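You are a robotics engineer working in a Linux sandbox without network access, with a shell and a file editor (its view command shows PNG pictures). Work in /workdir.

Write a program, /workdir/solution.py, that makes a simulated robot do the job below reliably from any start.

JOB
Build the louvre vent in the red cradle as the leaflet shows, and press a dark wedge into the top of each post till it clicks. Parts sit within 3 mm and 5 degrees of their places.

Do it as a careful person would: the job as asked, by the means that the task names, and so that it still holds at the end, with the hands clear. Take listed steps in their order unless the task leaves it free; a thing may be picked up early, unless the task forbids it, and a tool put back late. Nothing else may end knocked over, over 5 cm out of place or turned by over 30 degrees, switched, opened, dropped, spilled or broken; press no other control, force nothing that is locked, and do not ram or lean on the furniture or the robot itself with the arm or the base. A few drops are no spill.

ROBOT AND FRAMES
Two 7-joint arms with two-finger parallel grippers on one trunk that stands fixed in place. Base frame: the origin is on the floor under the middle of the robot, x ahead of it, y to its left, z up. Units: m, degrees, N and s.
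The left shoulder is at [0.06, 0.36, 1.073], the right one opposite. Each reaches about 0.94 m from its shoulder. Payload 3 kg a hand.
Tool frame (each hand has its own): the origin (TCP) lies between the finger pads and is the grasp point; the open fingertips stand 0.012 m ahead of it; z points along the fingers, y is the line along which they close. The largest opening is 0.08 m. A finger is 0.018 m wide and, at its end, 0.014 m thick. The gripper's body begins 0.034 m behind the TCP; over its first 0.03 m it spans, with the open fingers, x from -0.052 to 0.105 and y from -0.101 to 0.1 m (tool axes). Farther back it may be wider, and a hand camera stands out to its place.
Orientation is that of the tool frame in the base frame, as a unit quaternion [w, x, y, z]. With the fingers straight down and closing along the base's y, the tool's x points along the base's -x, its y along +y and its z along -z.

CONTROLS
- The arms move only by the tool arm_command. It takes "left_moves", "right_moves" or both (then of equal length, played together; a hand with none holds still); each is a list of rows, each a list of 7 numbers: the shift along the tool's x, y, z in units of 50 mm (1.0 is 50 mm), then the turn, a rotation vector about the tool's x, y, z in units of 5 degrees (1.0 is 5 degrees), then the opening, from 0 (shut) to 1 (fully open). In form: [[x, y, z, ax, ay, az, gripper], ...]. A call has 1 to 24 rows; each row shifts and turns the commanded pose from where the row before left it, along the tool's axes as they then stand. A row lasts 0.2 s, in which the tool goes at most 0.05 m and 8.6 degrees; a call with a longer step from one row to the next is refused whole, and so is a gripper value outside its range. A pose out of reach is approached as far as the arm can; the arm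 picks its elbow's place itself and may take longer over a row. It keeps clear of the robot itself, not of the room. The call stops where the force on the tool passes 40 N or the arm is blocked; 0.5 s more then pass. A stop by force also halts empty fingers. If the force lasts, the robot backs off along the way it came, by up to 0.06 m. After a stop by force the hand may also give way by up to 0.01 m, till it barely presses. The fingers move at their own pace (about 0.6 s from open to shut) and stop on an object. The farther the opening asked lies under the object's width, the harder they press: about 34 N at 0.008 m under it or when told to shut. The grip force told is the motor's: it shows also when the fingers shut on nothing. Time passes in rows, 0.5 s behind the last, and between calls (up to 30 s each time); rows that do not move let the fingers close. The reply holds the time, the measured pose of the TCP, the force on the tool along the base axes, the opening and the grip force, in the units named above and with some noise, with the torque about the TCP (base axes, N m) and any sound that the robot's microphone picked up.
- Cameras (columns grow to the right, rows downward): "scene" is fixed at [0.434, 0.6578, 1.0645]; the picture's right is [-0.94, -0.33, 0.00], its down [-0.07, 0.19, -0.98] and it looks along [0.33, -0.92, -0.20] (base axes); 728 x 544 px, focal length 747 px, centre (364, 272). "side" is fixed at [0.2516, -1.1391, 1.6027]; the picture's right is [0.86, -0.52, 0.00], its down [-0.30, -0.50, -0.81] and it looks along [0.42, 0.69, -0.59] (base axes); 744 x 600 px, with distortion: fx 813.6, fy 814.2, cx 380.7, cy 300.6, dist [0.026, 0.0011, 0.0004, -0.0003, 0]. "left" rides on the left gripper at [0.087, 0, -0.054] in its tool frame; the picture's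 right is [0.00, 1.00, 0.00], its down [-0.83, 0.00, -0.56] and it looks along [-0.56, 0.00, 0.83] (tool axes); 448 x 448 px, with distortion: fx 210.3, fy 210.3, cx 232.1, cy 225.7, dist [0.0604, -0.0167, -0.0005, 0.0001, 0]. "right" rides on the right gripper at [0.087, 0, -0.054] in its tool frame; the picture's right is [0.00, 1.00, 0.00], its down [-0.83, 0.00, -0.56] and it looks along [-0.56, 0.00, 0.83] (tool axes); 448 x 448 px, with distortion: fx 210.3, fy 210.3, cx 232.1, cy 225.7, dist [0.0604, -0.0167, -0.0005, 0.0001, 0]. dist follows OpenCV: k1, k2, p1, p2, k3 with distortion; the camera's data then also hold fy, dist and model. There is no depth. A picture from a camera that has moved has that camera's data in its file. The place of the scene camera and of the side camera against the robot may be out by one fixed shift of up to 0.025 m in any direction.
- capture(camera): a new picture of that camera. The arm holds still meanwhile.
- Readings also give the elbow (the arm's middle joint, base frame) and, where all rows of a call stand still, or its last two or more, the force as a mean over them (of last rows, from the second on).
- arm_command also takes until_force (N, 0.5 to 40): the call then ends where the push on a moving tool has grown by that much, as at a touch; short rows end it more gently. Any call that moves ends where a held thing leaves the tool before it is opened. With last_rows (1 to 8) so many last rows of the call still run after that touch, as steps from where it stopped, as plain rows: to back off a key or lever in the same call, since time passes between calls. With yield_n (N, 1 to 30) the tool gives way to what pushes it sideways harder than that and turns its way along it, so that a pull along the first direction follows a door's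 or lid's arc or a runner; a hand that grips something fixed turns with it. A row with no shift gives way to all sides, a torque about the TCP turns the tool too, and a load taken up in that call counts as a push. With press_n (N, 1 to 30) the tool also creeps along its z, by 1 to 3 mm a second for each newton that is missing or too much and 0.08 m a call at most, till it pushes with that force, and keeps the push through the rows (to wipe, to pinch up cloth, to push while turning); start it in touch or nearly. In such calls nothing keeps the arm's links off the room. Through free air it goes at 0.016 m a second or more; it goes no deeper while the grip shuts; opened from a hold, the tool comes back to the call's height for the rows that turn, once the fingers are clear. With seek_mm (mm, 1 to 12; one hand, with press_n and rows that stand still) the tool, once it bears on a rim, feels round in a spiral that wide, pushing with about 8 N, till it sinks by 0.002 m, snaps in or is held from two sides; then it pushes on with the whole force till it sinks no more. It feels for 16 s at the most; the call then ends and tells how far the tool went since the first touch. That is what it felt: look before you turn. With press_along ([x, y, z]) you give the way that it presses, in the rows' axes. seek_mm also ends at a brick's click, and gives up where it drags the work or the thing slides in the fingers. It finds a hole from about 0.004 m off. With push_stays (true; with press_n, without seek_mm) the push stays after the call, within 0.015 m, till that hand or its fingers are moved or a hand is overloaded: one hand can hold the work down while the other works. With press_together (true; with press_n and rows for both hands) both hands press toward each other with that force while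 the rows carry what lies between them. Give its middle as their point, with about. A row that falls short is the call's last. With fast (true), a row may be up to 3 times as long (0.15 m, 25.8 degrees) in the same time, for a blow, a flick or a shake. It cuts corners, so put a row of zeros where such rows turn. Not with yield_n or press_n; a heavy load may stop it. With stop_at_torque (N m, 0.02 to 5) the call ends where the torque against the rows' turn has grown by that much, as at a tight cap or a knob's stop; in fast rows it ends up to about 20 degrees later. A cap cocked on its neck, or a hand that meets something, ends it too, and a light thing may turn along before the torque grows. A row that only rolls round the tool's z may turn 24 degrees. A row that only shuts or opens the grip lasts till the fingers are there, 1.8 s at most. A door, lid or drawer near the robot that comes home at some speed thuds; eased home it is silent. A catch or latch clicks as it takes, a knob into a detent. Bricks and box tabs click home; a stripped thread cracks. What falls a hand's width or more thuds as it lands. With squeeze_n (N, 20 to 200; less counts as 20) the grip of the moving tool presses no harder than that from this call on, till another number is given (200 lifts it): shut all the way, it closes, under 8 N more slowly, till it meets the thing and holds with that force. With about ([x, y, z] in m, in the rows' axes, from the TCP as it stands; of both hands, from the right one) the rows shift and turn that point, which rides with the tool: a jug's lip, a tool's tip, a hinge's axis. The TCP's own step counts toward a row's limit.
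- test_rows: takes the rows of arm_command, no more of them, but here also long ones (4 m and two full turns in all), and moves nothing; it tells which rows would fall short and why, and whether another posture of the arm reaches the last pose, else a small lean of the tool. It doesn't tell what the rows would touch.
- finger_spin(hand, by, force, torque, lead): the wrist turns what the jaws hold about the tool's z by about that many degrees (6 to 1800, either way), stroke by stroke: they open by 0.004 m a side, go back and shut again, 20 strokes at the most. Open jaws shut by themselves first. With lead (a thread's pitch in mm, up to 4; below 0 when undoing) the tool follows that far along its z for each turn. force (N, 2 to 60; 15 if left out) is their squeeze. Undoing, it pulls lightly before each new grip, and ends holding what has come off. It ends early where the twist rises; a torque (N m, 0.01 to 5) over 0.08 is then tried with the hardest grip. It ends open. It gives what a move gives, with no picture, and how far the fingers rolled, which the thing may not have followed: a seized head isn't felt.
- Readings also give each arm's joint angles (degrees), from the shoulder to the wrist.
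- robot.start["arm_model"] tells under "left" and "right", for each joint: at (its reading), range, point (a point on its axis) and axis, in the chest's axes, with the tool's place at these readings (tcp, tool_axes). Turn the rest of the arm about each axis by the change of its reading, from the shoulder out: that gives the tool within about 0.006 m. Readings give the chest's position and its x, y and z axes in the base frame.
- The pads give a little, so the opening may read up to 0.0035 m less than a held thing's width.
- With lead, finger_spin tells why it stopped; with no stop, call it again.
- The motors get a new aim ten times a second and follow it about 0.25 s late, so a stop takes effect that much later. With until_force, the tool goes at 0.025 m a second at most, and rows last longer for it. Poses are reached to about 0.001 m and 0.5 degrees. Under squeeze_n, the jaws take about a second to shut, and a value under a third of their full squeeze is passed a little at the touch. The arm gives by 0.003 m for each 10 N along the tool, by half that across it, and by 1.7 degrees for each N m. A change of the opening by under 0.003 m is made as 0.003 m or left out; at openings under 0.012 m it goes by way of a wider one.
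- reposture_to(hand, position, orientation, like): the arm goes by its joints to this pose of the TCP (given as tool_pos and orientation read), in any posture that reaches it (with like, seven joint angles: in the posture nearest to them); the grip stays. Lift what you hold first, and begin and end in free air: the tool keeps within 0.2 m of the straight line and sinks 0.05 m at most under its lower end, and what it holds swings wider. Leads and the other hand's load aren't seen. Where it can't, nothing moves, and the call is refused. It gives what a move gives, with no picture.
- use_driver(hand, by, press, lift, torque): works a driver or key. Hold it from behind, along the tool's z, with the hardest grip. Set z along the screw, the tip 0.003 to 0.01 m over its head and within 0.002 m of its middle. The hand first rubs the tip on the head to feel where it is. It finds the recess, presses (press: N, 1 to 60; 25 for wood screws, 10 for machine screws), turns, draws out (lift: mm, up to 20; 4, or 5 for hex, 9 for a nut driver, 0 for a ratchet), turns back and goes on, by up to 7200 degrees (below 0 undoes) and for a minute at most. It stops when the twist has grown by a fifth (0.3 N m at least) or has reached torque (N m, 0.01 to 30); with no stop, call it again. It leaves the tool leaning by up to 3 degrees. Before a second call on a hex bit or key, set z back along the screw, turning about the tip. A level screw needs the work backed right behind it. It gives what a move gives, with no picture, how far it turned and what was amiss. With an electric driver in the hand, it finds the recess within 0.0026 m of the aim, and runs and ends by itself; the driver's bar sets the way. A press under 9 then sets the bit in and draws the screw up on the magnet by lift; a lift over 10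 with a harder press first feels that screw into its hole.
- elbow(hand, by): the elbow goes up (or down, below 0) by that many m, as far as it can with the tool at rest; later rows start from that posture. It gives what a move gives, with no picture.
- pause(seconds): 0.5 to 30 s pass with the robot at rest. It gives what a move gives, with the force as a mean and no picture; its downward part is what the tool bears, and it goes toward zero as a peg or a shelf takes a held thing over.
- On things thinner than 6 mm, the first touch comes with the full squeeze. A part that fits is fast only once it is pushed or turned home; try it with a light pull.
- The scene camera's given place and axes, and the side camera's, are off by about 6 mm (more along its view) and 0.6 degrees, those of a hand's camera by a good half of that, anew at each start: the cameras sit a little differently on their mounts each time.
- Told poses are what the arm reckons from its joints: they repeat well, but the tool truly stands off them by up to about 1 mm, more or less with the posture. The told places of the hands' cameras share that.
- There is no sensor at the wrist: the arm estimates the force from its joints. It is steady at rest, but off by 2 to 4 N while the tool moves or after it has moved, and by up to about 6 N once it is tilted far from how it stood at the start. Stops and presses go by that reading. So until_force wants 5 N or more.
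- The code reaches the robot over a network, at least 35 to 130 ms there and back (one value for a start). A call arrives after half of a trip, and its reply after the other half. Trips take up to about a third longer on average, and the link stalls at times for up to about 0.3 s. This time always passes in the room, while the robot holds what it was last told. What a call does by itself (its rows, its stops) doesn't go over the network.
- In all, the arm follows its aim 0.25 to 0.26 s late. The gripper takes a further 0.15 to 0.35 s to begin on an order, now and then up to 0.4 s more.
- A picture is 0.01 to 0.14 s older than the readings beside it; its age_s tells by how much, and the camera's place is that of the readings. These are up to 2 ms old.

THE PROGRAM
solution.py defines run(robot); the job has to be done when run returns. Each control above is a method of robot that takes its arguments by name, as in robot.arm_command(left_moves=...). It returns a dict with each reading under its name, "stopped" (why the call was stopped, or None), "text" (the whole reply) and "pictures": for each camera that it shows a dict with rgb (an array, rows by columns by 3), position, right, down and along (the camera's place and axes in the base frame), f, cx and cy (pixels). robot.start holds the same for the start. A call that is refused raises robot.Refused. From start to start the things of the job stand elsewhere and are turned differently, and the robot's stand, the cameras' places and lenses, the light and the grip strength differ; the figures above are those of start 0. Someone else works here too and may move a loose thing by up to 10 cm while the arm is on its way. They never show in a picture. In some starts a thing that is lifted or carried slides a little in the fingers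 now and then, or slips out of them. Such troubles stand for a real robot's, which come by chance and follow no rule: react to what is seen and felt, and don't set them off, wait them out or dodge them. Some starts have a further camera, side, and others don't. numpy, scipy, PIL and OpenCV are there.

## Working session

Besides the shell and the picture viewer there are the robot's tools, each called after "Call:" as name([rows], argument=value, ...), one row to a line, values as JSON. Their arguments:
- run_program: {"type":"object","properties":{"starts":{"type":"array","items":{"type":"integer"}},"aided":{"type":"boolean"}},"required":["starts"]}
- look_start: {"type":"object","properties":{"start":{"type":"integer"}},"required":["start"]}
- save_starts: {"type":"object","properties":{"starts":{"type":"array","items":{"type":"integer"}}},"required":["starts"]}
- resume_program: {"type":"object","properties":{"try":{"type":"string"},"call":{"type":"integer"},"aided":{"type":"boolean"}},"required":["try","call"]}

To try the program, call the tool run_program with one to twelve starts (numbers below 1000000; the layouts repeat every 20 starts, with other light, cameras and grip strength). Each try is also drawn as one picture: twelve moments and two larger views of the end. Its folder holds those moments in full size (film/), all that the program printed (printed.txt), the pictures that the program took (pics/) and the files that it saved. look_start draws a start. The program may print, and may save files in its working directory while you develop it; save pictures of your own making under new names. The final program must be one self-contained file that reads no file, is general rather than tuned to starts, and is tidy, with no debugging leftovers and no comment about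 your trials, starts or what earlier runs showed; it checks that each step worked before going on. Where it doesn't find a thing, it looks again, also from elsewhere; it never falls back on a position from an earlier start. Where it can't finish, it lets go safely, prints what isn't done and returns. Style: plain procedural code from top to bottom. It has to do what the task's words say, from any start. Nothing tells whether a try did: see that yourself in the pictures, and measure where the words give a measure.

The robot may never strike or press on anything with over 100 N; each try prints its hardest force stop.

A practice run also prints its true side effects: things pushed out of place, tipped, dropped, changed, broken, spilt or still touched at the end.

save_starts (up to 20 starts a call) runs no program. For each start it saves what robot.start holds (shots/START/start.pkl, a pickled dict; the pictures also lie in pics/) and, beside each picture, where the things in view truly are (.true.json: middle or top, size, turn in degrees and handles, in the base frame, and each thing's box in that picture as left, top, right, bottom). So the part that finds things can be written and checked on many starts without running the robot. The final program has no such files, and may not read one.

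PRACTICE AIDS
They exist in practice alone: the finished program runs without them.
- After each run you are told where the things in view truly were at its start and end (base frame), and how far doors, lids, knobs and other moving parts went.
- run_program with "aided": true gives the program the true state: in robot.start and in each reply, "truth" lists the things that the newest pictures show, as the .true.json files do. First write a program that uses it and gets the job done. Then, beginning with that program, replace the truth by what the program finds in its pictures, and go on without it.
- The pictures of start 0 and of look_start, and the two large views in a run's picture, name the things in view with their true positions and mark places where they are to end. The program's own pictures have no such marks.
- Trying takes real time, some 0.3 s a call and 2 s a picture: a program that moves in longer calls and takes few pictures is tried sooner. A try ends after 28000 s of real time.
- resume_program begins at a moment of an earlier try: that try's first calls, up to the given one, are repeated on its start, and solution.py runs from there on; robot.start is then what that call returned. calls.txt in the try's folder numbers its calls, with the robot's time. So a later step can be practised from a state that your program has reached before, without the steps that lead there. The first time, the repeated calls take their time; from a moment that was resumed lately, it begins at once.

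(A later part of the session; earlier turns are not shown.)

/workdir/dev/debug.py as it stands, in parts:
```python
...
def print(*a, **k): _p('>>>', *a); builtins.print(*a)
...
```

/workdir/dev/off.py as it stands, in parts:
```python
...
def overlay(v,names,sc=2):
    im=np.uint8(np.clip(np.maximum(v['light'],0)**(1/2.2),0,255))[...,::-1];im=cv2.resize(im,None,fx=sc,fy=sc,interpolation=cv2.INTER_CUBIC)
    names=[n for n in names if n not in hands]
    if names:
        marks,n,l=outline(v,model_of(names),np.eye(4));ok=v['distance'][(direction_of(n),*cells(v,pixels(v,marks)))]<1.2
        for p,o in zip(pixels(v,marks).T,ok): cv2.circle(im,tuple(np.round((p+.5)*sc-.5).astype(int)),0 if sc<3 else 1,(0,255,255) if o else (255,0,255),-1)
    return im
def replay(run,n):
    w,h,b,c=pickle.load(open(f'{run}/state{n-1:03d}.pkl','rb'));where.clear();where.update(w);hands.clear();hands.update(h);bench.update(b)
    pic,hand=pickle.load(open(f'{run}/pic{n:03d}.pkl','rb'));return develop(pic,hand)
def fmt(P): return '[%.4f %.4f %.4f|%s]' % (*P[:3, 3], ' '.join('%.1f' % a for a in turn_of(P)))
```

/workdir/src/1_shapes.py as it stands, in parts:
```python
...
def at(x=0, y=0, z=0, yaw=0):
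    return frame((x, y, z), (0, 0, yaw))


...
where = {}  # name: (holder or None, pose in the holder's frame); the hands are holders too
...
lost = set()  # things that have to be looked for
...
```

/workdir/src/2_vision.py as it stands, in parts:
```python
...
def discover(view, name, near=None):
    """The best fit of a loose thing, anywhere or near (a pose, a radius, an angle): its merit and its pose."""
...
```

```bash
cd /workdir && cat src/5_track* src/6_job*
```

```text
# ---------------------------------------------------------------- keeping track of things

PLAIN, SURE, DOUBTFUL, ABSENT = 0.75, 0.62, 0.45, 0.3  # merits of a fit
LOOKOUTS = [('right', at(0.66, -0.30, 1.12)), ('left', at(0.66, 0.20, 1.12)), ('right', at(0.70, -0.05, 1.06)),
            ('left', at(0.68, 0.42, 1.06)), ('right', at(0.70, -0.50, 1.06)), ('left', at(0.66, 0.05, 1.06, -70)),
            ('right', at(0.66, -0.15, 1.06, 70)), ('left', at(0.56, 0.15, 1.04)), ('right', at(0.56, -0.25, 1.04))]


def track(view, name, anywhere=False):
    """Update a thing that rests on the bench, with all it holds; it may have been shifted. Tell the merit."""
    start = where[name]
    if name in FIXTURES:
        where[name] = None, at(*start[1][:2, 3], bench['top'], turn_of(start[1])[2])
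        spreads = [(0.003, 0.003, 0.001, 0.3, 0.3, 1), (0.012, 0.012, 0.001, 0.3, 0.3, 5)]
    else:
        spreads = [(0.003, 0.003, 0.003, 2, 2, 2), (0.01, 0.01, 0.008, 6, 6, 6)]
    worth = best_fit(view, name, middle_of(name), spreads)
    if worth < SURE or anywhere:
        found, pose = discover(view, name, (start[1], 0.16, 60))
        if found > worth + 0.05:
            worth, where[name] = found, (None, pose)
    if worth < DOUBTFUL:
        where[name] = start
    elif name in FIXTURES:
        bench['top'] += 0.3 * (pose_of(name)[2, 3] - bench['top'])
    return worth


def track_seated(view, name):
    """Update a part that sits in a holder, where it has a little play and may lean."""
    holder, pose = where[name]
    poses = [seat @ twin for seat in SEATS[kind(holder), kind(name)][0] for twin in SYMMETRY]
    where[name] = holder, min(poses, key=lambda seat: norm(seat - pose))
    if 'rail' not in name:
        return best_fit(view, name, pose_of(name), [(0.0003, 0.0003, 0.001, 0.7, 0.7, 0.7), (0.001, 0.001, 0.005, 3, 3, 2)])
    if len(family(name)) > 1:
        return settle(view, name, pose_of(name), (0.0006, 0.0005, 0.0005, 0.3, 0.2, 0.2))
    return best_fit(view, name, pose_of(name), [(0.0006, 0.0005, 0.0005, 0.3, 0.2, 0.2), (0.002, 0.002, 0.004, 3, 2, 1)])


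def track_held(view, name):
    """Update a part in the fingers, where it can slide along the pads and turn on them."""
    spreads = [(0.001, 0.0004, 0.001, 0.3, 0.6, 0.5), (0.004, 0.0006, 0.004, 0.5, 4, 1), (0.008, 0.0006, 0.008, 0.5, 12, 1)]
    return best_fit(view, name, pose_of(where[name][0]), spreads)


def which_end_up(view, name):
    """Tell the top of a loose part from its foot: a post's tenon is longer and split there, a wedge is thicker."""
    marks = SHAPES[kind(name)]['marks']
    middle = {'post': 0.057, 'wedge': 0.016, 'slat': 0.055}[kind(name)]
    ends, options = abs(marks[:, 2] - middle) > 0.85 * middle, []
    for pose in (pose_of(name), pose_of(name) @ at(z=2 * middle) @ frame(turn=(0, 180, 0))):
        put(name, where[name][0], pose)
        if kind(name) == 'slat':
            options.append((pose[2, 2] + 0.2 * (not options), where[name]))
            continue
        settle(view, name, middle_of(name), (0.001, 0.001, 0.001, 1, 2, 1))
        model = model_of([name])
        share = edge_support(view, dict(model, marks=model['marks'][ends], runs=model['runs'][ends]), np.eye(4))[0]
        options.append((share + 0.05 * (not options), where[name]))
    where[name] = max(options, key=lambda option: option[0])[1]


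def observe(robot, hand, name=None, anywhere=False):
    """Look from where the hand is; update the hand's load, and the named thing with its holders."""
    view = look(robot, hand)
    for part in load_of(hand):
        if track_held(view, part) < ABSENT:
            follow(robot, hand, [pose_of(hand)])
    chain = [name] if name in where else []
    while chain and where[chain[0]][0] not in (None, *hands):
        chain.insert(0, where[chain[0]][0])
    for thing in chain:
        if where[thing][0] in hands:
            best_fit(view, thing, middle_of(thing), [(0.003, 0.003, 0.003, 1, 1, 1), (0.008, 0.008, 0.008, 5, 5, 5)])
            continue
        if where[thing][0] is None:
            gone = sight(view, thing) > 0.1 and track(view, thing, anywhere) < DOUBTFUL
        else:
            gone = track_seated(view, thing) < ABSENT and len(family(thing)) == 1 and sight(view, thing) > 0.3
        if gone:
            lose(thing)
            raise Trouble(f'the {kind(thing)} is not where it was')
    return view


def view_from(robot, hand, pose):
    park(robot, other_than(hand))
    if not load_of(hand):
        hands[hand]['aperture'] = 0.08
    travel(robot, hand, pose @ DOWN)
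    view = observe(robot, hand)
    for name in ('cradle', 'rack'):
        if name in where and name not in lost and sight(view, name) > 0.5:
            track(view, name)
    return view


def overlook(point, side=0):
    """A hand and a pose from which it looks down on a point, or slantwise from one side."""
    y = np.clip(point[1] + 0.13 * side, -0.6, 0.6)
    return 'left' if y > 0 else 'right', at(np.clip(point[0] - 0.04, 0.5, 0.74), y, sky() + 0.08, -25 * side)


def locate(view, name, near):
    """How well the picture shows the thing where it fits best, loose or in a seat; and that place."""
    start = where[name]
    worth, pose = discover(view, name, near)
    where[name] = None, pose
    options = [(worth * min(1, 0.4 + sight(view, name)), where[name])]
    for seat in free_seats(name):
        put(name, seat[0], seat_pose(seat, name))
        if merit(view, name) > ABSENT / 2 and kind(name) in RESTS:
            options.append((track_seated(view, name) + 0.15, where[name]))
    where[name] = start
    return max(options, key=lambda option: option[0])


def find(robot, name, views=(), near=None):
    """Look for a thing in these views, then from place after place; look closer at a doubtful find."""
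    lookouts = [] if views else [overlook(pose_of(name)[:2, 3], side) for side in (0, 1, -1)]
    lookouts += LOOKOUTS[len(views):]
    while views or lookouts:
        views = views or [view_from(robot, *lookouts.pop(0))]
        worth, place = max((locate(view, name, near) for view in views), key=lambda option: option[0])
        start, views = where[name], ()
        if DOUBTFUL < worth < PLAIN:
            where[name] = place
            worth, place = locate(view_from(robot, *overlook(middle_of(name)[:2, 3])), name, near)
        where[name] = place if worth > SURE else start
        if worth > SURE:
            lost.discard(name)
            return
    raise Trouble(f'the {kind(name)} is not to be found')


def survey(robot):
    """Calibrate both cameras and find the things of the job."""
    views = []
    for hand, pose in LOOKOUTS[:2]:
        for nudge in (at(), at(x=-0.06, z=-0.05), at(x=-0.1, z=-0.1), at(x=0.04, z=-0.1)):
            travel(robot, hand, nudge @ pose @ DOWN)
            view = look(robot, hand)
            if calibrate(view):
                views.append(view)
                break
        else:
            raise Trouble(f"the {hand} hand's camera does not show its fingers")
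    where['leaflet'] = None, at(x=1, yaw=-90)
    worth, pose = max((discover(view, 'leaflet', (pose_of('leaflet'), 1, 45)) for view in views), key=lambda option: option[0])
    where['leaflet'] = None, pose
    if worth < DOUBTFUL:
        del where['leaflet']
    for name in ('cradle', 'rack', 'top rail', 'bottom rail'):
        where[name] = None, np.eye(4)
        lost.add(name)
        for part in ('slat', 'wedge') * (name == 'rack'):
            where.update({f'{part} {i + 1}': ('rack', seat) for i, seat in enumerate(SEATS['rack', part][0])})
        find(robot, name, views)
    bench.update(top=(pose_of('cradle')[2, 3] + pose_of('rack')[2, 3]) / 2, doubt=0.001)
    view = view_from(robot, *overlook(pose_of('rack')[:2, 3]))
    where.update({f'post {i + 1}': ('rack', seat) for i, seat in enumerate(SEATS['rack', 'post'][0])})
    for name in family('rack')[1:]:
        if sight(view, name) > 0.3 and track_seated(view, name) < ABSENT:
            lose(name)
    for name in sorted(lost):
        find(robot, name, [view, *views])


# ---------------------------------------------------------------- picking up and seating

def pick(robot, name, hand, grip, opening):
    """Take a part with this grip, unless it turns out to lie so differently that a new plan is due."""
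    giver = where[name][0] if where[name][0] in hands else None
    height, expected = max(sky(), heights(blocks_of([name]))[1].max() + 0.02), pose_of(name)
    if not giver:
        park(robot, other_than(hand))
    hands[hand]['aperture'] = min(opening, 0.08)
    travel(robot, hand, raised(hand, expected @ grip[0], height), height)
    for first in (True, False):
        view = observe(robot, hand, name, anywhere=first)
        if kind(name) in RESTS and where[name][0] in (None, *hands):
            which_end_up(view, name)
        distance, angle = miss(pose_of(name), expected)
        if distance > 0.02 or angle > 15:
            return
        goal = pose_of(name) @ grip[0]
        hover = raised(hand, goal, heights(blocks_of([name]))[1].max() + 0.015)
        if pose_of(hand)[2, 3] - hover[2, 3] < 0.035:
            break
        move(robot, hand, [at(z=0.03) @ hover, hover])
    move(robot, hand, [at(z=0.03) @ goal])
    creep(robot, hand, [at(z=0.022) @ goal, goal], 8)
    if miss(pose_of(hand), goal)[0] < 0.005:
        set_fingers(robot, hand, 0)
    if abs(hands[hand]['opening'] - grip[1]) > 0.003:
        set_fingers(robot, hand, opening)
        move(robot, hand, [at(z=0.04) @ pose_of(hand)], pace=0.02)
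        setbacks.append((hand, goal))
        raise Trouble(f'the fingers did not get hold of the {kind(name)}')
    where[name] = hand, inv(grip[0])
    hands[hand]['width'] = grip[1]
    if giver:
        set_fingers(robot, giver, hands[giver]['width'] + 0.02)
        move(robot, giver, [pose_of(giver) @ at(z=-0.14)])
    else:
        move(robot, hand, [at(z=0.01) @ goal, at(z=0.03) @ goal], pace=0.02)


def hold_out(robot, name):
    """Hold a part upright from the side, where the other hand can best take it."""
    hand, held = where[name]
    park(robot, other_than(hand))
    side = np.sign(hands[hand]['shoulder'][1])
    tools = np.array([at(0.63, 0, sky() + 0.1, yaw) @ inv(held) for yaw in range(0, 360, 15)])
    travel(robot, hand, tools[np.argmin(strain(hand, tools) + 3 * (tools[:, :2, 2] @ (-0.34, 0.94 * side)))])
    observe(robot, hand)


def viewpoint(hand, tool):
    """A pose near the tool's goal from which the hand's camera sees both ends of the cradle past a held rail."""
    eye, bulk, around, cradle = hands[hand]['eye'], bulk_of(hand), obstacles(), pose_of('cradle')
    marks = SHAPES['cradle']['marks']
    ends = moved(cradle, np.concatenate([marks[marks[:, 0] > 0.12], marks[marks[:, 0] < -0.12]]))
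    best = -np.inf, tool
    for yaw, x, y, z in itertools.product((0, 90, -90), (-0.04, 0, 0.04, 0.08), (0, -0.14, 0.14), (0, 0.05)):
        pose = cradle @ at(yaw=yaw) @ inv(cradle) @ tool
        pose = raised(hand, frame((pose @ (x, y, 0, 0))[:3] * (1, 1, 0)) @ pose, sky() + z)
        local = moved(inv(pose @ eye), ends)
        seen = abs(local[:, :2]).max(1) < 0.92 * local[:, 2]
        seen &= ~hidden((pose @ eye)[:3, 3], ends, np.concatenate([pose @ bulk, around]))
        shares = [end.mean() for end in np.array_split(seen, 2)]
        worth = min(shares) + sum(shares) / 4 - abs(y) - 2 * z - abs(x) - 0.05 * strain(hand, pose)
        if worth > best[0] and clearance(pose @ bulk[None], around)[0] > 0.012:
            best = worth, pose
    return best[1]


def feel(robot, hand):
    """Feel round for the hole with the part bearing on its rim."""
    down = (-pose_of(hand)[2, :3]).tolist()
    return note(robot.arm_command(**{hand + '_moves': [[0] * 7] * 5}, press_n=10, seek_mm=3, press_along=down))


def insert(robot, name, seat, twin):
    """Set the held part into a seat and keep hold of it. False if so much has changed that a new plan is due."""
    (hand, held), holder, expected = where[name], seat[0], seat_pose(seat, name)
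    depth = 0 if holder == 'bench' else SEATS[kind(holder), kind(name)][1]

    def tool(lift):
        return at(z=lift) @ seat_pose(seat, name) @ twin @ inv(where[name][1])

    def changed():
        distance, angle = miss(inv(where[name][1]), inv(held))
        return miss(seat_pose(seat, name), expected)[0] > 0.02 or distance > 0.006 or angle > 6

    park(robot, other_than(hand))
    travel(robot, hand, viewpoint(hand, tool(0)) if 'rail' in name else raised(hand, tool(0), sky()))
    observe(robot, hand, holder, anywhere=True)
    if changed():
        return False
    if 'rail' in name:
        travel(robot, hand, tool(depth + 0.022))
    elif pose_of(hand)[2, 3] > tool(depth + 0.04)[2, 3]:
        move(robot, hand, [at(z=pose_of(hand)[2, 3] - tool(0)[2, 3] - 0.005) @ tool(0), tool(depth + 0.022)])
    for _ in range(3):
        observe(robot, hand, holder)
        if changed():
            return False
        creep(robot, hand, [tool(depth + 0.012), tool(-0.003)])
        if pose_of(hand)[2, 3] - tool(0)[2, 3] > 0.004 and holder != 'bench':
            feel(robot, hand)
        observe(robot, hand)
        high = (pose_of(name) - seat_pose(seat, name))[2, 3]
        if high < 0.004 and miss(pose_of(name), seat_pose(seat, name) @ twin)[0] < 0.008:
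            return True
        move(robot, hand, [at(z=depth + 0.022 - min(high, depth)) @ pose_of(hand)], pace=0.02)
    setbacks.append((hand, tool(0)))
    raise Trouble(f'the {kind(name)} does not go into its seat')


def release(robot, name, seat, twin, opening):
    hand = where[name][0]
    put(name, None if seat[0] == 'bench' else seat[0], seat_pose(seat, name) @ twin)
    set_fingers(robot, hand, opening)
    move(robot, hand, [at(z=0.035) @ pose_of(hand)], pace=0.025)
    observe(robot, hand, name)


def press_home(robot, hand, name, since):
    """Press straight down, harder each time, until a click is among the sounds from this one on."""
    for force in (20, 28, 36):
        if not any('snap' in sound or 'click' in sound for sound in sounds[since:]):
            follow(robot, hand, [at(z=-0.024) @ pose_of(hand)], pace=0.002, until_force=force)
    if any('snap' in sound or 'click' in sound for sound in sounds[since:]):
        clicked.add(name)


def press_again(robot, name, hand, grip):
    """Press a wedge that has not clicked yet with the tips of the shut fingers."""
    park(robot, other_than(hand))
    hands[hand]['aperture'] = 0
    travel(robot, hand, at(z=0.03) @ pose_of(name) @ grip[0])
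    press_home(robot, hand, name, len(sounds))
    move(robot, hand, [at(z=0.04) @ pose_of(hand)], pace=0.02)
    set_fingers(robot, hand, 0.06)
    observe(robot, hand, name)
    if name not in clicked:
        raise Trouble('the wedge has not clicked')


def is_in(name, seat):
    """Whether a part, as last seen, is well within its tolerance of the seat."""
    if where[name][0] != seat[0]:
        return False
    middle = frame(SHAPES[kind(name)]['marks'].mean(0))
    distance, angle = min((miss(middle_of(name), seat_pose(seat, name) @ twin @ middle) for twin in SYMMETRY),
                          key=lambda pair: pair[1])
    if kind(name) == 'wedge':
        return distance < 0.012
    return distance < 0.0028 and angle < (1.5 if 'rail' in name else 4.5)


def sits(name, seat):
    return is_in(name, seat) and (kind(name) != 'wedge' or name in clicked)


def advance(robot, name, goal):
    """Do the next thing that brings a part nearer to its goal seat."""
    hand = where[name][0]
    if hand in hands:
        cost, seat, twin, opening = best_seat(name, goal)
        if np.isfinite(cost):
            since = len(sounds)
            if insert(robot, name, seat, twin):
                if kind(name) == 'wedge' and seat == goal:
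                    press_home(robot, hand, name, since)
                release(robot, name, seat, twin, opening)
            return
        hold_out(robot, name)
    cost, hand, grip, opening = best_grip(name, goal)
    if not np.isfinite(cost):
        if where[name][0] is None:
            lose(name)
        raise Trouble(f'no arm can bring the {kind(name)} to its seat')
    if is_in(name, goal):
        press_again(robot, name, hand, grip)
    else:
        pick(robot, name, hand, grip, opening)


def bring(robot, name, goal):
    """Carry a part to its seat, hop by hop, and see that it sits."""
    troubles = handled = 0
    for _ in range(30):
        try:
            if handled < troubles:
                handled = troubles
                back_off(robot)
            for thing in sorted(lost, key=lambda thing: thing not in FIXTURES):
                find(robot, thing, near=(pose_of(thing), 0.4, 85) if thing in FIXTURES else None)
            if sits(name, goal):
                return
            advance(robot, name, goal)
        except Trouble as trouble:
            print(trouble)
            troubles += 1
            if troubles > 6:
                break
    raise Trouble(f'the {kind(name)} does not come to sit')


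def let_go(robot, hand):
    """Set down what a hand still holds on a free spot of the bench, and take the hand clear."""
    for name in load_of(hand):
        park(robot, other_than(hand))
        spot = seat_pose((free_spots(name) or [('bench', 0)])[0], name)
        travel(robot, hand, raised(hand, at(*(spot - middle_of(name))[:2, 3]) @ pose_of(hand), sky()))
        drop = heights(pose_of(hand) @ bulk_of(hand))[0].min() - bench['top']
        creep(robot, hand, [at(z=-drop - 0.01) @ pose_of(hand)])
        put(name, None, pose_of(name))
        set_fingers(robot, hand, 0.08)
    park(robot, hand)


# ---------------------------------------------------------------- the job

STEPS = [('cradle', 'bottom rail'), ('bottom rail', 'slat'), ('bottom rail', 'post'),
         ('bottom rail', 'top rail'), ('top rail', 'wedge')]


def unfilled(holder, part):
    """The holder's seats for this kind of part that are not yet filled, and the parts that are left for them."""
    seats = [(holder, i) for i in range(len(SEATS[holder, part][0]))]
    parts = [name for name in where if kind(name) == part]
    return ([seat for seat in seats if not any(sits(name, seat) for name in parts)],
            [name for name in parts if not any(sits(name, seat) for seat in seats)])


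def fill(robot, holder, part):
    """Fill all the holder's seats for this kind of part, the hardest to reach first."""
    for _ in range(8):
        goals, parts = unfilled(holder, part)
        if not goals:
            return
        options = [min((best_grip(name, goal)[0], name, goal) for name in parts) for goal in goals]
        bring(robot, *max(options, key=lambda option: option[0] if option[0] < 16 else -option[0])[1:])
    raise Trouble(f'a {part} does not stay in its seat')


def run(robot):
    start = robot.start
    for hand in ('left', 'right'):
        chest = np.array(start['chest position']) + np.array(start['arm_model'][hand]['point'][1]) @ start['chest axes']
        hands[hand] = {'shoulder': chest, 'aperture': 0.08, 'mount': np.eye(4), 'green': np.zeros(3)}
    note(start)
    steps = list(STEPS)
    try:
        survey(robot)
        while steps:
            fill(robot, *steps[0])
            del steps[0]
        print('The vent is built.')
    except (Trouble, robot.Refused) as trouble:
        print(f'Not done, because {trouble}:', ', '.join(f'{part} on {holder}' for holder, part in steps))
    for hand in sorted(hands, key=load_of, reverse=True):
        try:
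            let_go(robot, hand)
        except (Trouble, robot.Refused) as trouble:
            print(trouble)
```

```bash
cd /workdir && cat dev/debug.py; cat dev/off.py; cat build.sh; cat dev/brief.sh; cat dev/t6.py; ls dev runs | head -80
```

```text
# ================= development only
import os, pickle, time, copy, traceback
_log = open('log.txt', 'w') if os.path.basename(os.getcwd()) != 'workdir' else None
import builtins
def _p(*a): builtins.print(*a, file=_log, flush=True)
def print(*a, **k): _p('>>>', *a); builtins.print(*a)
_S = {'n': 0, 't': 0, 'call': 0}
def _fmt(P): return '[%.4f %.4f %.4f|%s]' % (*P[:3, 3], ' '.join('%.1f' % a for a in turn_of(P)))
def _wrap(name, after=None, before=None):
    f = globals()[name]
    def g(*a, **k):
        if before: before(*a, **k)
        r = f(*a, **k)
        if after: after(r, *a, **k)
        return r
    globals()[name] = g
def _overlay(v, sc=2):
    im = np.uint8(np.clip(np.maximum(v['light'],0)**(1/2.2), 0, 255))[..., ::-1]
    im = cv2.resize(im, None, fx=sc, fy=sc, interpolation=cv2.INTER_CUBIC)
    names = [n for n in where if n not in hands]
    if names:
        marks, n, l = outline(v, model_of(names), np.eye(4)); ok = v['distance'][(direction_of(n), *cells(v, pixels(v, marks)))] < 1.2
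        for p, o in zip(pixels(v, marks).T, ok): cv2.circle(im, tuple(np.round((p + .5) * sc - .5).astype(int)), 1, (0, 255, 255) if o else (255, 0, 255), -1)
    return im
def _flush():
    if _S.get('view') is not None:
        cv2.imwrite('v%03d.jpg' % _S['vn'], _overlay(_S['view']), [cv2.IMWRITE_JPEG_QUALITY, 88]); _S['view'] = None
class _Robot:
    def __init__(self, r): self.r = r; self.start = r.start; self.Refused = r.Refused
    def __getattr__(self, n):
        def call(**k):
            if n != 'test_rows': _flush()
            _S['call'] += 1
            pickle.dump((where, hands, bench, globals().get('clicked')), open('state%03d.pkl' % (_S['call'] - 1), 'wb')) if n == 'capture' else None
            r = getattr(self.r, n)(**k)
            _S['t'] = r.get('t', _S['t']); _S['reply'] = r
            if r.get('heard'): _p('      HEARD', r['heard'])
            if n == 'capture': _S['pic'] = {a: b for a, b in r['pictures'][k['camera']].items()}
            return r
        return call
def _look(v, robot, hand):
    _S['view'] = v; _S['vn'] = _S['call']; _p('   look', _S['call'], hand, 't=%.0f' % _S['t'], 'faint %.0f' % v['faint'])
    pickle.dump((_S['pic'], hand), open('pic%03d.pkl' % _S['call'], 'wb'))
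_wrap('look', _look)
def _bf0(view, name, *a): _S['before'] = pose_of(name)
def _bf(r, view, name, pivot, spreads):
    if _S.get('quiet'): return
    D = inv(pivot) @ pose_of(name) @ inv(_S['before']) @ pivot; m = model_of(shown(name)); e, l, _ = edge_support(view, m, np.eye(4))
    _p('     fit %-11s %.2f (e%.2f c%.2f L%d) d %s mm %s deg' % (name, r, e, colour_support(view, m, np.eye(4)), l, np.round(D[:3, 3] * 1e3, 1), np.round(turn_of(D), 1)))
_wrap('best_fit', _bf, _bf0)
_wrap('discover', lambda r, view, name, *a: (_S.update(quiet=0), _p('     discover', name, view['hand'], '%.2f' % r[0], _fmt(r[1]))), lambda *a: _S.update(quiet=1))
_wrap('locate', lambda r, view, name, *a: _p('     locate', name, '%.2f' % r[0], r[1][0]))
_wrap('find', None, lambda robot, name, *a, **k: _p('FIND', _S['call'], name))
def _weu0(view, name): _S['z0'] = pose_of(name)[:3, 2]; _S['shares'] = []
_wrap('edge_support', lambda r, *a: _S.get('shares', []).append(round(float(r[0]), 2)))
_wrap('which_end_up', lambda r, view, name: _p('     end_up', _S['shares'], 'FLIP' if pose_of(name)[:3, 2] @ _S['z0'] < 0 else ''), _weu0)
def _follow(r, robot, hand, poses, **k):
    if r['stopped'] or 'until_force' in k or miss(pose_of(hand), poses[-1])[0] > .002:
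        _p('    follow', _S['call'], hand, 'err', np.round((pose_of(hand) - poses[-1])[:3, 3] * 1e3, 1), np.round(turn_of(pose_of(hand) @ inv(poses[-1])), 1), 'F', hands[hand]['force'], 'o', hands[hand]['opening'], 'TOUCH' if 'as was asked' in str(r['stopped']) else (r['stopped'] or '')[:150])
_wrap('follow', _follow)
_wrap('travel', lambda r, robot, hand, goal, *a: _p('    travel', _S['call'], hand, np.round(goal[:3, 3], 3), 'q', _S['reply'][hand + '_joint angles'], 'est', np.round(posture(hand, pose_of(hand)), 3)))
_wrap('pick', None, lambda robot, name, hand, grip, opening, *a: _p('PICK', _S['call'], 't=%.0f' % _S['t'], name, hand, 'w%.0f lean %.0f x%.0f' % (grip[1] * 1e3, np.degrees(np.arcsin(np.clip(grip[0][2, 0], -1, 1))), grip[0][0, 3] * 1e3), 'open %.3f' % opening, _fmt(pose_of(name))))
_wrap('insert', None, lambda robot, name, seat, *a: _p('INSERT', _S['call'], 't=%.0f' % _S['t'], name, seat))
_wrap('feel', lambda r, robot, hand, *a: _p('    feel', np.round((pose_of(hand) - _S['f0'])[:3, 3] * 1e3, 1), 'F', hands[hand]['force'], (r['stopped'] or '').split(': ', 1)[-1][:60]), lambda robot, hand, *a: _S.update(f0=pose_of(hand)))
_wrap('set_fingers', lambda r, robot, hand, a: _p('    fingers', hand, a, '->', hands[hand]['opening'], r[hand + '_gripper_force'], hands[hand]['force']))
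_wrap('calibrate', lambda r, v: _p('     calibrate', r, _fmt(hands[v['hand']]['mount']), hands[v['hand']]['green']))
_run = run
def run(robot):
    np.set_printoptions(suppress=True, linewidth=200); t = time.time()
    try: _run(_Robot(robot))
    except Exception: print(traceback.format_exc())
    _flush()
    for n in where: _p('  END', n, where[n][0], _fmt(middle_of(n)) if n not in hands else '')
    _p('robot time %.0f real %.0f cpu %.0f calls %d' % (_S['t'], time.time() - t, time.process_time(), _S['call']))
"""offline helpers"""
import pickle,sys,time,glob,json
for _f in sorted(glob.glob('/workdir/src/[1-9]_*.py')): exec(compile(open(_f).read(),_f,'exec'))
np.set_printoptions(precision=2,suppress=True,linewidth=200)
def setup(st):
    where.clear()
    for h in('left','right'):
        q=st[h+'_orientation'];T=frame(st[h+'_tool_pos']);T[:3,:3]=Rotation.from_quat(q[1:]+q[:1]).as_matrix()
        where[h]=None,T;hands[h]=dict(opening=st[h+'_opening'],mount=np.eye(4),green=np.zeros(3),shoulder=np.array([.06,.36 if h=='left' else -.36,1.073]))
NAMES={'red vent cradle':'cradle','dark bottom rail':'bottom rail','light top rail':'top rail','pale slat':'slat','tenoned post':'post','dark wedge':'wedge','slat rack':'rack'}
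def truth_of(s):
    T={}
    for k in(s%20,s%20+100):
        for f in glob.glob(f'/workdir/shots/{k}/pics/*.true.json'):
            for t in json.load(open(f))['things']: T[(t['name'],tuple(np.round(t['centre'],2)))]=t
    out=[]
    for t in T.values():
        if not any(t['name']==u['name'] and norm(np.subtract(t['centre'],u['centre']))<.015 for u in out): out.append(t)
    return out
def world_from(things,flip=0):
    lying=[]
    for t in things:
        k=NAMES.get(t['name']) or ('leaflet' if 'leaflet' in t['name'] else None)
        if k in('cradle','rack','bottom rail','top rail'): where[k]=None,at(*t['centre'][:2],t['centre'][2]-t['size'][2]/2,t['yaw'])
        if k=='leaflet': where[k]=None,at(*t['centre'][:2],.74,t['yaw'])@at(y=-.0965)
        if k=='post' and t['tilt']>20: lying.append(t)
    for k in('slat','post','wedge'):
        for i,seat in enumerate(SEATS['rack',k][0]):
            P=pose_of('rack')@seat
            if k!='post' or any(t['name']=='tenoned post' and t['tilt']<20 and norm(P[:2,3]-t['centre'][:2])<.02 for t in things): where[f'{k} {i+1}']='rack',seat
    return lying
def overlay(v,names,sc=2):
    im=np.uint8(np.clip(np.maximum(v['light'],0)**(1/2.2),0,255))[...,::-1];im=cv2.resize(im,None,fx=sc,fy=sc,interpolation=cv2.INTER_CUBIC)
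    names=[n for n in names if n not in hands]
    if names:
        marks,n,l=outline(v,model_of(names),np.eye(4));ok=v['distance'][(direction_of(n),*cells(v,pixels(v,marks)))]<1.2
        for p,o in zip(pixels(v,marks).T,ok): cv2.circle(im,tuple(np.round((p+.5)*sc-.5).astype(int)),0 if sc<3 else 1,(0,255,255) if o else (255,0,255),-1)
    return im
def replay(run,n):
    w,h,b,c=pickle.load(open(f'{run}/state{n-1:03d}.pkl','rb'));where.clear();where.update(w);hands.clear();hands.update(h);bench.update(b)
    pic,hand=pickle.load(open(f'{run}/pic{n:03d}.pkl','rb'));return develop(pic,hand)
def fmt(P): return '[%.4f %.4f %.4f|%s]' % (*P[:3, 3], ' '.join('%.1f' % a for a in turn_of(P)))
#!/bin/bash
cd /workdir; cat src/[1-9]_*.py > solution.py
[ "$1" = final ] || cat dev/debug.py >> solution.py
python3 -c "exec(open('/workdir/solution.py').read())" && wc -l solution.py
#!/bin/bash
# one line per hop
awk '/^PICK/{printf "\n%s %s%s %s %s %s%s",$2,$4,$5,substr($6,1,1),$7,$8,$9;next}
/^INSERT/{printf " >%s%s",$(NF-1),$NF;next}
/feel/{printf " feel%s",substr($0,index($0,"["),index($0,"]")-index($0,"[")+1);next}
/TOUCH/{s=substr($0,index($0,"[")+1);s=substr(s,1,index(s,"]")-1);n=split(s,a," ");printf " T%s",a[3];next}
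/HEARD/{printf " *%s*",$2;next}
/^>>>/{printf "\n%s",$0;next}
/^robot time/{printf "\n%s\n",$0}' $1/log.txt | tr -s ' '
exec(open('/workdir/dev/off.py').read())
def transfer(n,goal):
    out=''
    for k in range(6):
        c,h,g,op=best_grip(n,goal)
        if not np.isfinite(c): put(n,goal[0],seat_pose(goal,n));return out+'NONE!!!!'
        out+='%s%.0f/%+.0f%s(%.0f)'%(h[0].upper(),g[1]*1e3,np.degrees(np.arcsin(np.clip(g[0][2,0],-1,1))),'@%d'%(g[0][0,3]*1e3) if 'rail' in n else '',c)
        where[h]=None,pose_of(n)@g[0];where[n]=h,inv(g[0]);hands[h]['width']=g[1];hands[h]['opening']=g[1]
        c,seat,twin,op=best_seat(n,goal)
        if not np.isfinite(c):
            side=np.sign(hands[h]['shoulder'][1]);held=where[n][1]
            tools=np.array([at(0.63,0,sky()+0.1,yaw)@inv(held) for yaw in range(0,360,15)])
            where[h]=None,tools[np.argmin(strain(h,tools)+3*(tools[:,:2,2]@(-0.34,0.94*side)))];out+='>air+';continue
        put(n,None if seat[0]=='bench' else seat[0],seat_pose(seat,n)@twin)
        if seat==goal: return out
        out+='>%s%d+'%(seat[0][:2],seat[1])
    return out+'LOOP!!!'
for s in map(int,sys.argv[1:]):
    st=pickle.load(open(f'/workdir/shots/{s}/start.pkl','rb'));setup(st);T=truth_of(s);lying=world_from(T);t0=time.time()
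    for t in T:
        if 'rail' in t['name'] and 'board' not in t['name'] and t['tilt']>1:
            k=NAMES[t['name']];h=.013 if 'bottom' in k else .01;where[k]=None,at(*t['centre'],t['yaw'])@frame(turn=(t['tilt']*(1 if abs(t['yaw'])<90 else -1),0,0))@at(z=-h)
    if 'leaflet' not in where:
        V=[develop(st['pictures'][h],h) for h in hands];[calibrate(v) for v in V];where['leaflet']=None,at(x=1,yaw=-90);where['leaflet']=None,max([discover(v,'leaflet',(pose_of('leaflet'),1,45)) for v in V],key=lambda x:x[0])[1]
    for i,t in enumerate(lying): where[f'post {i+3}']=None,at(*t['centre'],t['yaw'])@frame(turn=(0,90,0))@at(z=-.0605)
    print('--',s,'cradle',pose_of('cradle')[:2,3],round(turn_of(pose_of('cradle'))[2]),'rack',pose_of('rack')[:2,3],'leaf',pose_of('leaflet')[:2,3])
    line=''
    for holder,k in STEPS:
        goals=[(holder,i) for i in range(len(SEATS[holder,k][0]))];parts=[n for n in where if kind(n)==k]
        while goals:
            options=[min((best_grip(n,g)[0],n,g) for n in parts) for g in goals];_,n,g=max(options,key=lambda o:o[0] if o[0]<16 else -o[0])
            line+=transfer(n,g)+' ';goals.remove(g);parts.remove(n)
        line+='| '
    print('  ',line,'%.0fs'%(time.time()-t0),flush=True)
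dev:
base0.py
brief.sh
crop.py
debug.py
e1.py
e2.py
e3.py
e4.py
k1.py
m1.py
m2.py
m3.py
meas.py
mont.py
off.py
slides.py
t1.py
t2.py
t3.py
t4.py
t5.py
t6.py
t7.py
t8.py
t9.py
zoom.py

runs:
002_start4
003_start0
004_start1
005_start1
007_start1
008_start1
009_start22
009_start23
009_start25
009_start28
009_start32
009_start36
010_start36
010_start48
011_start20
011_start24
011_start26
011_start27
011_start29
011_start30
011_start31
011_start33
011_start34
011_start35
011_start38
011_start68
```

View /workdir/start0/pics/000_scene.png

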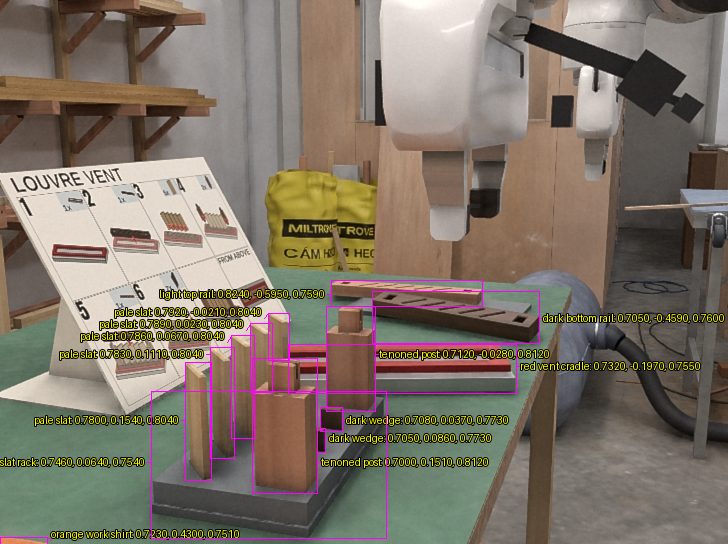

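```bash
cd /workdir && cat dev/t9.py; cat dev/t8.py; cat dev/zoom.py; ls runs/011_start24 | head -30; tail -50 runs/011_start24/log.txt | cut -c1-170 | head -40
```

```text
exec(open('/workdir/dev/off.py').read())
ims=[]
for run in sys.argv[1:]:
    out=[]
    for n in(2,4):
        v=replay(run,n);calibrate(v);where['leaflet']=None,at(x=1,yaw=-90);t=time.time();w,P=discover(v,'leaflet',(pose_of('leaflet'),1,45));out.append('%.2f %s %.1fs'%(w,fmt(P),time.time()-t))
        where['leaflet']=None,P
        if n==2: ims.append(overlay(v,['leaflet'],2)[380:800,150:800])
    print(run[-7:],*out)
cv2.imwrite('/tmp/a.png',np.vstack([np.hstack(ims[i:i+2]) for i in(0,2,4)]))
exec(open('/workdir/dev/off.py').read())
for s in (5,16):
    st=pickle.load(open(f'/workdir/shots/{s}/start.pkl','rb'));setup(st);lying=world_from(truth_of(s))
    V=[develop(st['pictures'][h],h) for h in hands];[calibrate(v) for v in V];r=max([discover(v,'leaflet') for v in V],key=lambda x:x[0]);where['leaflet']=None,r[1];print(r[0],fmt(r[1]))
    put('bottom rail','cradle',seat_pose(('cradle',0),'bottom rail'))
    for i in range(5): put(f'slat {i+1}','bottom rail',seat_pose(('bottom rail',i),'slat'))
    name=[n for n in where if kind(n)=='post'][0]
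    P=max((seat_pose(('bottom rail',i),'post') for i in range(2)),key=lambda P:P[0,3]);print(fmt(P))
    for g in GRIPS['post']:
        T=P@g[0];up=at(z=.13)@T;a=posture('right',T);b=posture('right',up)
        if max(a[0],b[0])>.73: continue
        print('w%d lean %+.0f'%(g[1]*1e3,np.degrees(np.arcsin(g[0][2,0]))),np.round(a,3),np.round(b,3),'hand',clearance((T@HAND_BLOCKS)[None],obstacles([name,'leaflet']))*1e3,'leaf',clearance((T@HAND_BLOCKS)[None],blocks_of(['leaflet']))*1e3,'fing',clearance((T@FINGERS[round(g[1]*1e3+6)])[None],obstacles([name]))*1e3,len(self_clear(name,[g])),rate('right',name,P,[g],obstacles([name]))[0])
# zoom.py out name half scale cols run:n ...  raw crop beside overlay, centred on the thing as known after the look
exec(open('/workdir/dev/off.py').read())
import os
out,name,h,sc,cols=sys.argv[1],sys.argv[2],int(sys.argv[3]),int(sys.argv[4]),int(sys.argv[5]);ims=[]
for a in sys.argv[6:]:
    r,n=a.split(':');n=int(n);r=glob.glob('/workdir/runs/*'+r)[-1];v=replay(r,n)
    nm=name if name in where else [k for k in where if kind(k)==name and where[k][0] in hands][0]
    c=np.clip(pixels(v,middle_of(nm)[None,:3,3])[:,0].round().astype(int),h,447-h)
    raw=np.uint8(np.clip(np.maximum(v['light'],0)**(1/2.2)/255,0,1)**.7*255)[...,::-1][c[1]-h:c[1]+h,c[0]-h:c[0]+h]
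    raw=cv2.resize(raw,None,fx=sc,fy=sc,interpolation=cv2.INTER_CUBIC);o=raw.copy()
    marks,nn,l=outline(v,model_of([nm]),np.eye(4));ok=v['distance'][(direction_of(nn),*cells(v,pixels(v,marks)))]<1.2
    for p,k in zip(pixels(v,marks).T,ok): cv2.circle(o,tuple(np.round((p-c+h+.5)*sc-.5).astype(int)),1,(0,255,255) if k else (255,0,255),-1)
    cv2.putText(raw,a,(4,14),0,.5,(255,255,255),1);ims.append(np.hstack([raw,o]))
while len(ims)%cols: ims.append(np.zeros_like(ims[0]))
cv2.imwrite(out,np.vstack([np.hstack(ims[i:i+cols]) for i in range(0,len(ims),cols)]))
calls.txt
film
film.png
log.txt
pic002.pkl
pic004.pkl
pic007.pkl
pic009.pkl
pic012.pkl
pic014.pkl
pic020.pkl
pic022.pkl
pic025.pkl
pic028.pkl
pic030.pkl
pic036.pkl
pic038.pkl
pic040.pkl
pic043.pkl
pic046.pkl
pic052.pkl
pic054.pkl
pic056.pkl
pic059.pkl
pic062.pkl
pic068.pkl
pic070.pkl
pic072.pkl
pic075.pkl
pic077.pkl
    travel 434 right [ 0.47 -0.45  1.08] q [-0.5, -23.0, -10.7, 140.8, -4.9, 61.6, -8.3] est [  0.395  61.435 -12.243]
    follow 435 left err [-1.   2.3  0.8] [-0.  -0.5 -0.1] F [-0.1 -0.2  1.4] o 0.0799 
    travel 435 left [0.56 0.15 1.04] q [-12.0, 0.4, 34.7, 122.8, -0.5, 56.4, 22.9] est [ 0.483 56.364 22.667]
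   look 436 left t=933 faint 32
     fit cradle      0.82 (e0.83 c0.69 L2040) d [-1.5 -1.  -0.1] mm [ 0.  -0.1  0.5] deg
     fit rack        0.89 (e0.90 c0.95 L886) d [-0.5 -1.4 -0.2] mm [-0.1 -0.   0.3] deg
     discover wedge 2 left 0.53 [0.5317 0.3302 0.7407|-57.5 75.8 57.3]
     locate wedge 2 0.53 None
    travel 437 left [0.5   0.346 0.988] q [-22.7, -12.7, 24.8, 144.8, 7.0, 47.1, -3.0] est [ 0.374 46.873  2.38 ]
   look 438 left t=937 faint 31
     fit rack        0.77 (e0.78 c0.96 L829) d [-0.2  1.6  0. ] mm [-0.1 -0.   0. ] deg
     discover wedge 2 left 0.48 [0.5246 0.1723 0.7408|67.6 70.1 -66.6]
     locate wedge 2 0.48 None
    travel 439 left [0.47 0.45 1.08] q [-26.7, -23.2, 13.2, 141.0, 6.0, 61.8, -17.3] est [  0.394  61.515 -12.535]
    follow 440 right err [-1.2 -1.9  0.6] [0.2 0.3 0.1] F [0.1 1.1 0.2] o 0.0796 
    travel 440 right [ 0.56 -0.25  1.04] q [9.4, -4.3, 2.7, 128.3, 0.6, 56.2, 11.7] est [ 0.458 56.307 11.821]
   look 441 right t=942 faint 22
     fit cradle      0.83 (e0.83 c0.70 L2569) d [0.6 1.3 0.1] mm [ 0.1  0.  -0.5] deg
     discover wedge 2 right 0.60 [0.5102 -0.3867 0.7399|59.0 74.8 -58.8]
     locate wedge 2 0.60 None
    travel 442 right [ 0.5   -0.403  0.987] q [1.3, -11.4, -6.6, 144.9, -2.1, 46.6, -3.5] est [ 0.374 46.619 -4.785]
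   look 443 right t=946 faint 24
     fit cradle      0.79 (e0.79 c0.70 L2183) d [-0.1 -0.7  0.2] mm [ 0.1  0.1 -0. ] deg
     discover wedge 2 right 0.63 [0.5259 -0.4599 0.7438|70.1 69.1 -68.5]
     locate wedge 2 0.63 None
PICK 443 t=946 wedge 2 right w20 lean -90 x-10 open 0.042 [0.5259 -0.4599 0.7438|70.1 69.1 -68.5]
    travel 444 right [ 0.526 -0.471  0.92 ] q [-6.4, 2.1, -7.1, 141.4, 2.1, 35.8, 75.1] est [ 0.392 35.734 75.572]
   look 445 right t=951 faint 21
     fit wedge 2     0.30 (e0.37 c0.45 L153) d [-0.3 10.4 -1.2] mm [ 0.1 -0.   0. ] deg
     discover wedge 2 right 0.38 [0.5372 -0.4543 0.7410|70.5 68.2 -69.2]
>>> the wedge is not where it was
>>> Not done, because the wedge does not come to sit: wedge on top rail
    travel 446 right [ 0.47 -0.45  1.08] q [0.5, -23.4, -12.0, 141.3, -5.4, 61.5, -8.8] est [  0.393  61.204 -13.226]
  END left None 
  END right None 
  END leaflet None [0.9603 -0.0988 0.7788|-0.0 -0.0 -86.8]
  END cradle None [0.7155 -0.1889 0.7565|-0.1 0.1 178.9]
  END rack None [0.7201 0.1788 0.7580|-0.1 0.0 -90.6]
  END slat 1 bottom rail [0.7495 -0.1895 0.8240|-0.1 0.0 43.8]
  END slat 2 bottom rail [0.6814 -0.1879 0.8241|-0.3 -0.1 43.8]
```

```bash
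cd /workdir && cat > dev/d1.py <<'E'
# d1.py out name run:n ... : discover offline, overlay best
exec(open('/workdir/dev/off.py').read())
ims=[]
name=sys.argv[2]
for a in sys.argv[3:]:
    r,n=a.split(':');n=int(n);r=glob.glob('/workdir/runs/*'+r)[-1];v=replay(r,n)
    lost.clear();lost.add(name);where[name]=None,at(.7,0,.74);t=time.time()
    w,P=discover(v,name);print(a,'%.2f'%w,fmt(P),'%.1fs'%(time.time()-t));where[name]=None,P
    ims.append(overlay(v,[name],2))
cv2.imwrite(sys.argv[1],np.hstack(ims))
E
python3 dev/d1.py /tmp/a.png "wedge 2" 011_start24:172 011_start24:174
```

```text
011_start24:172 0.05 [0.9100 -0.2692 0.7486|36.0 106.2 105.4] 1.7s
011_start24:174 0.03 [0.8055 -0.2051 0.7883|-0.0 0.0 107.9] 1.4s
```

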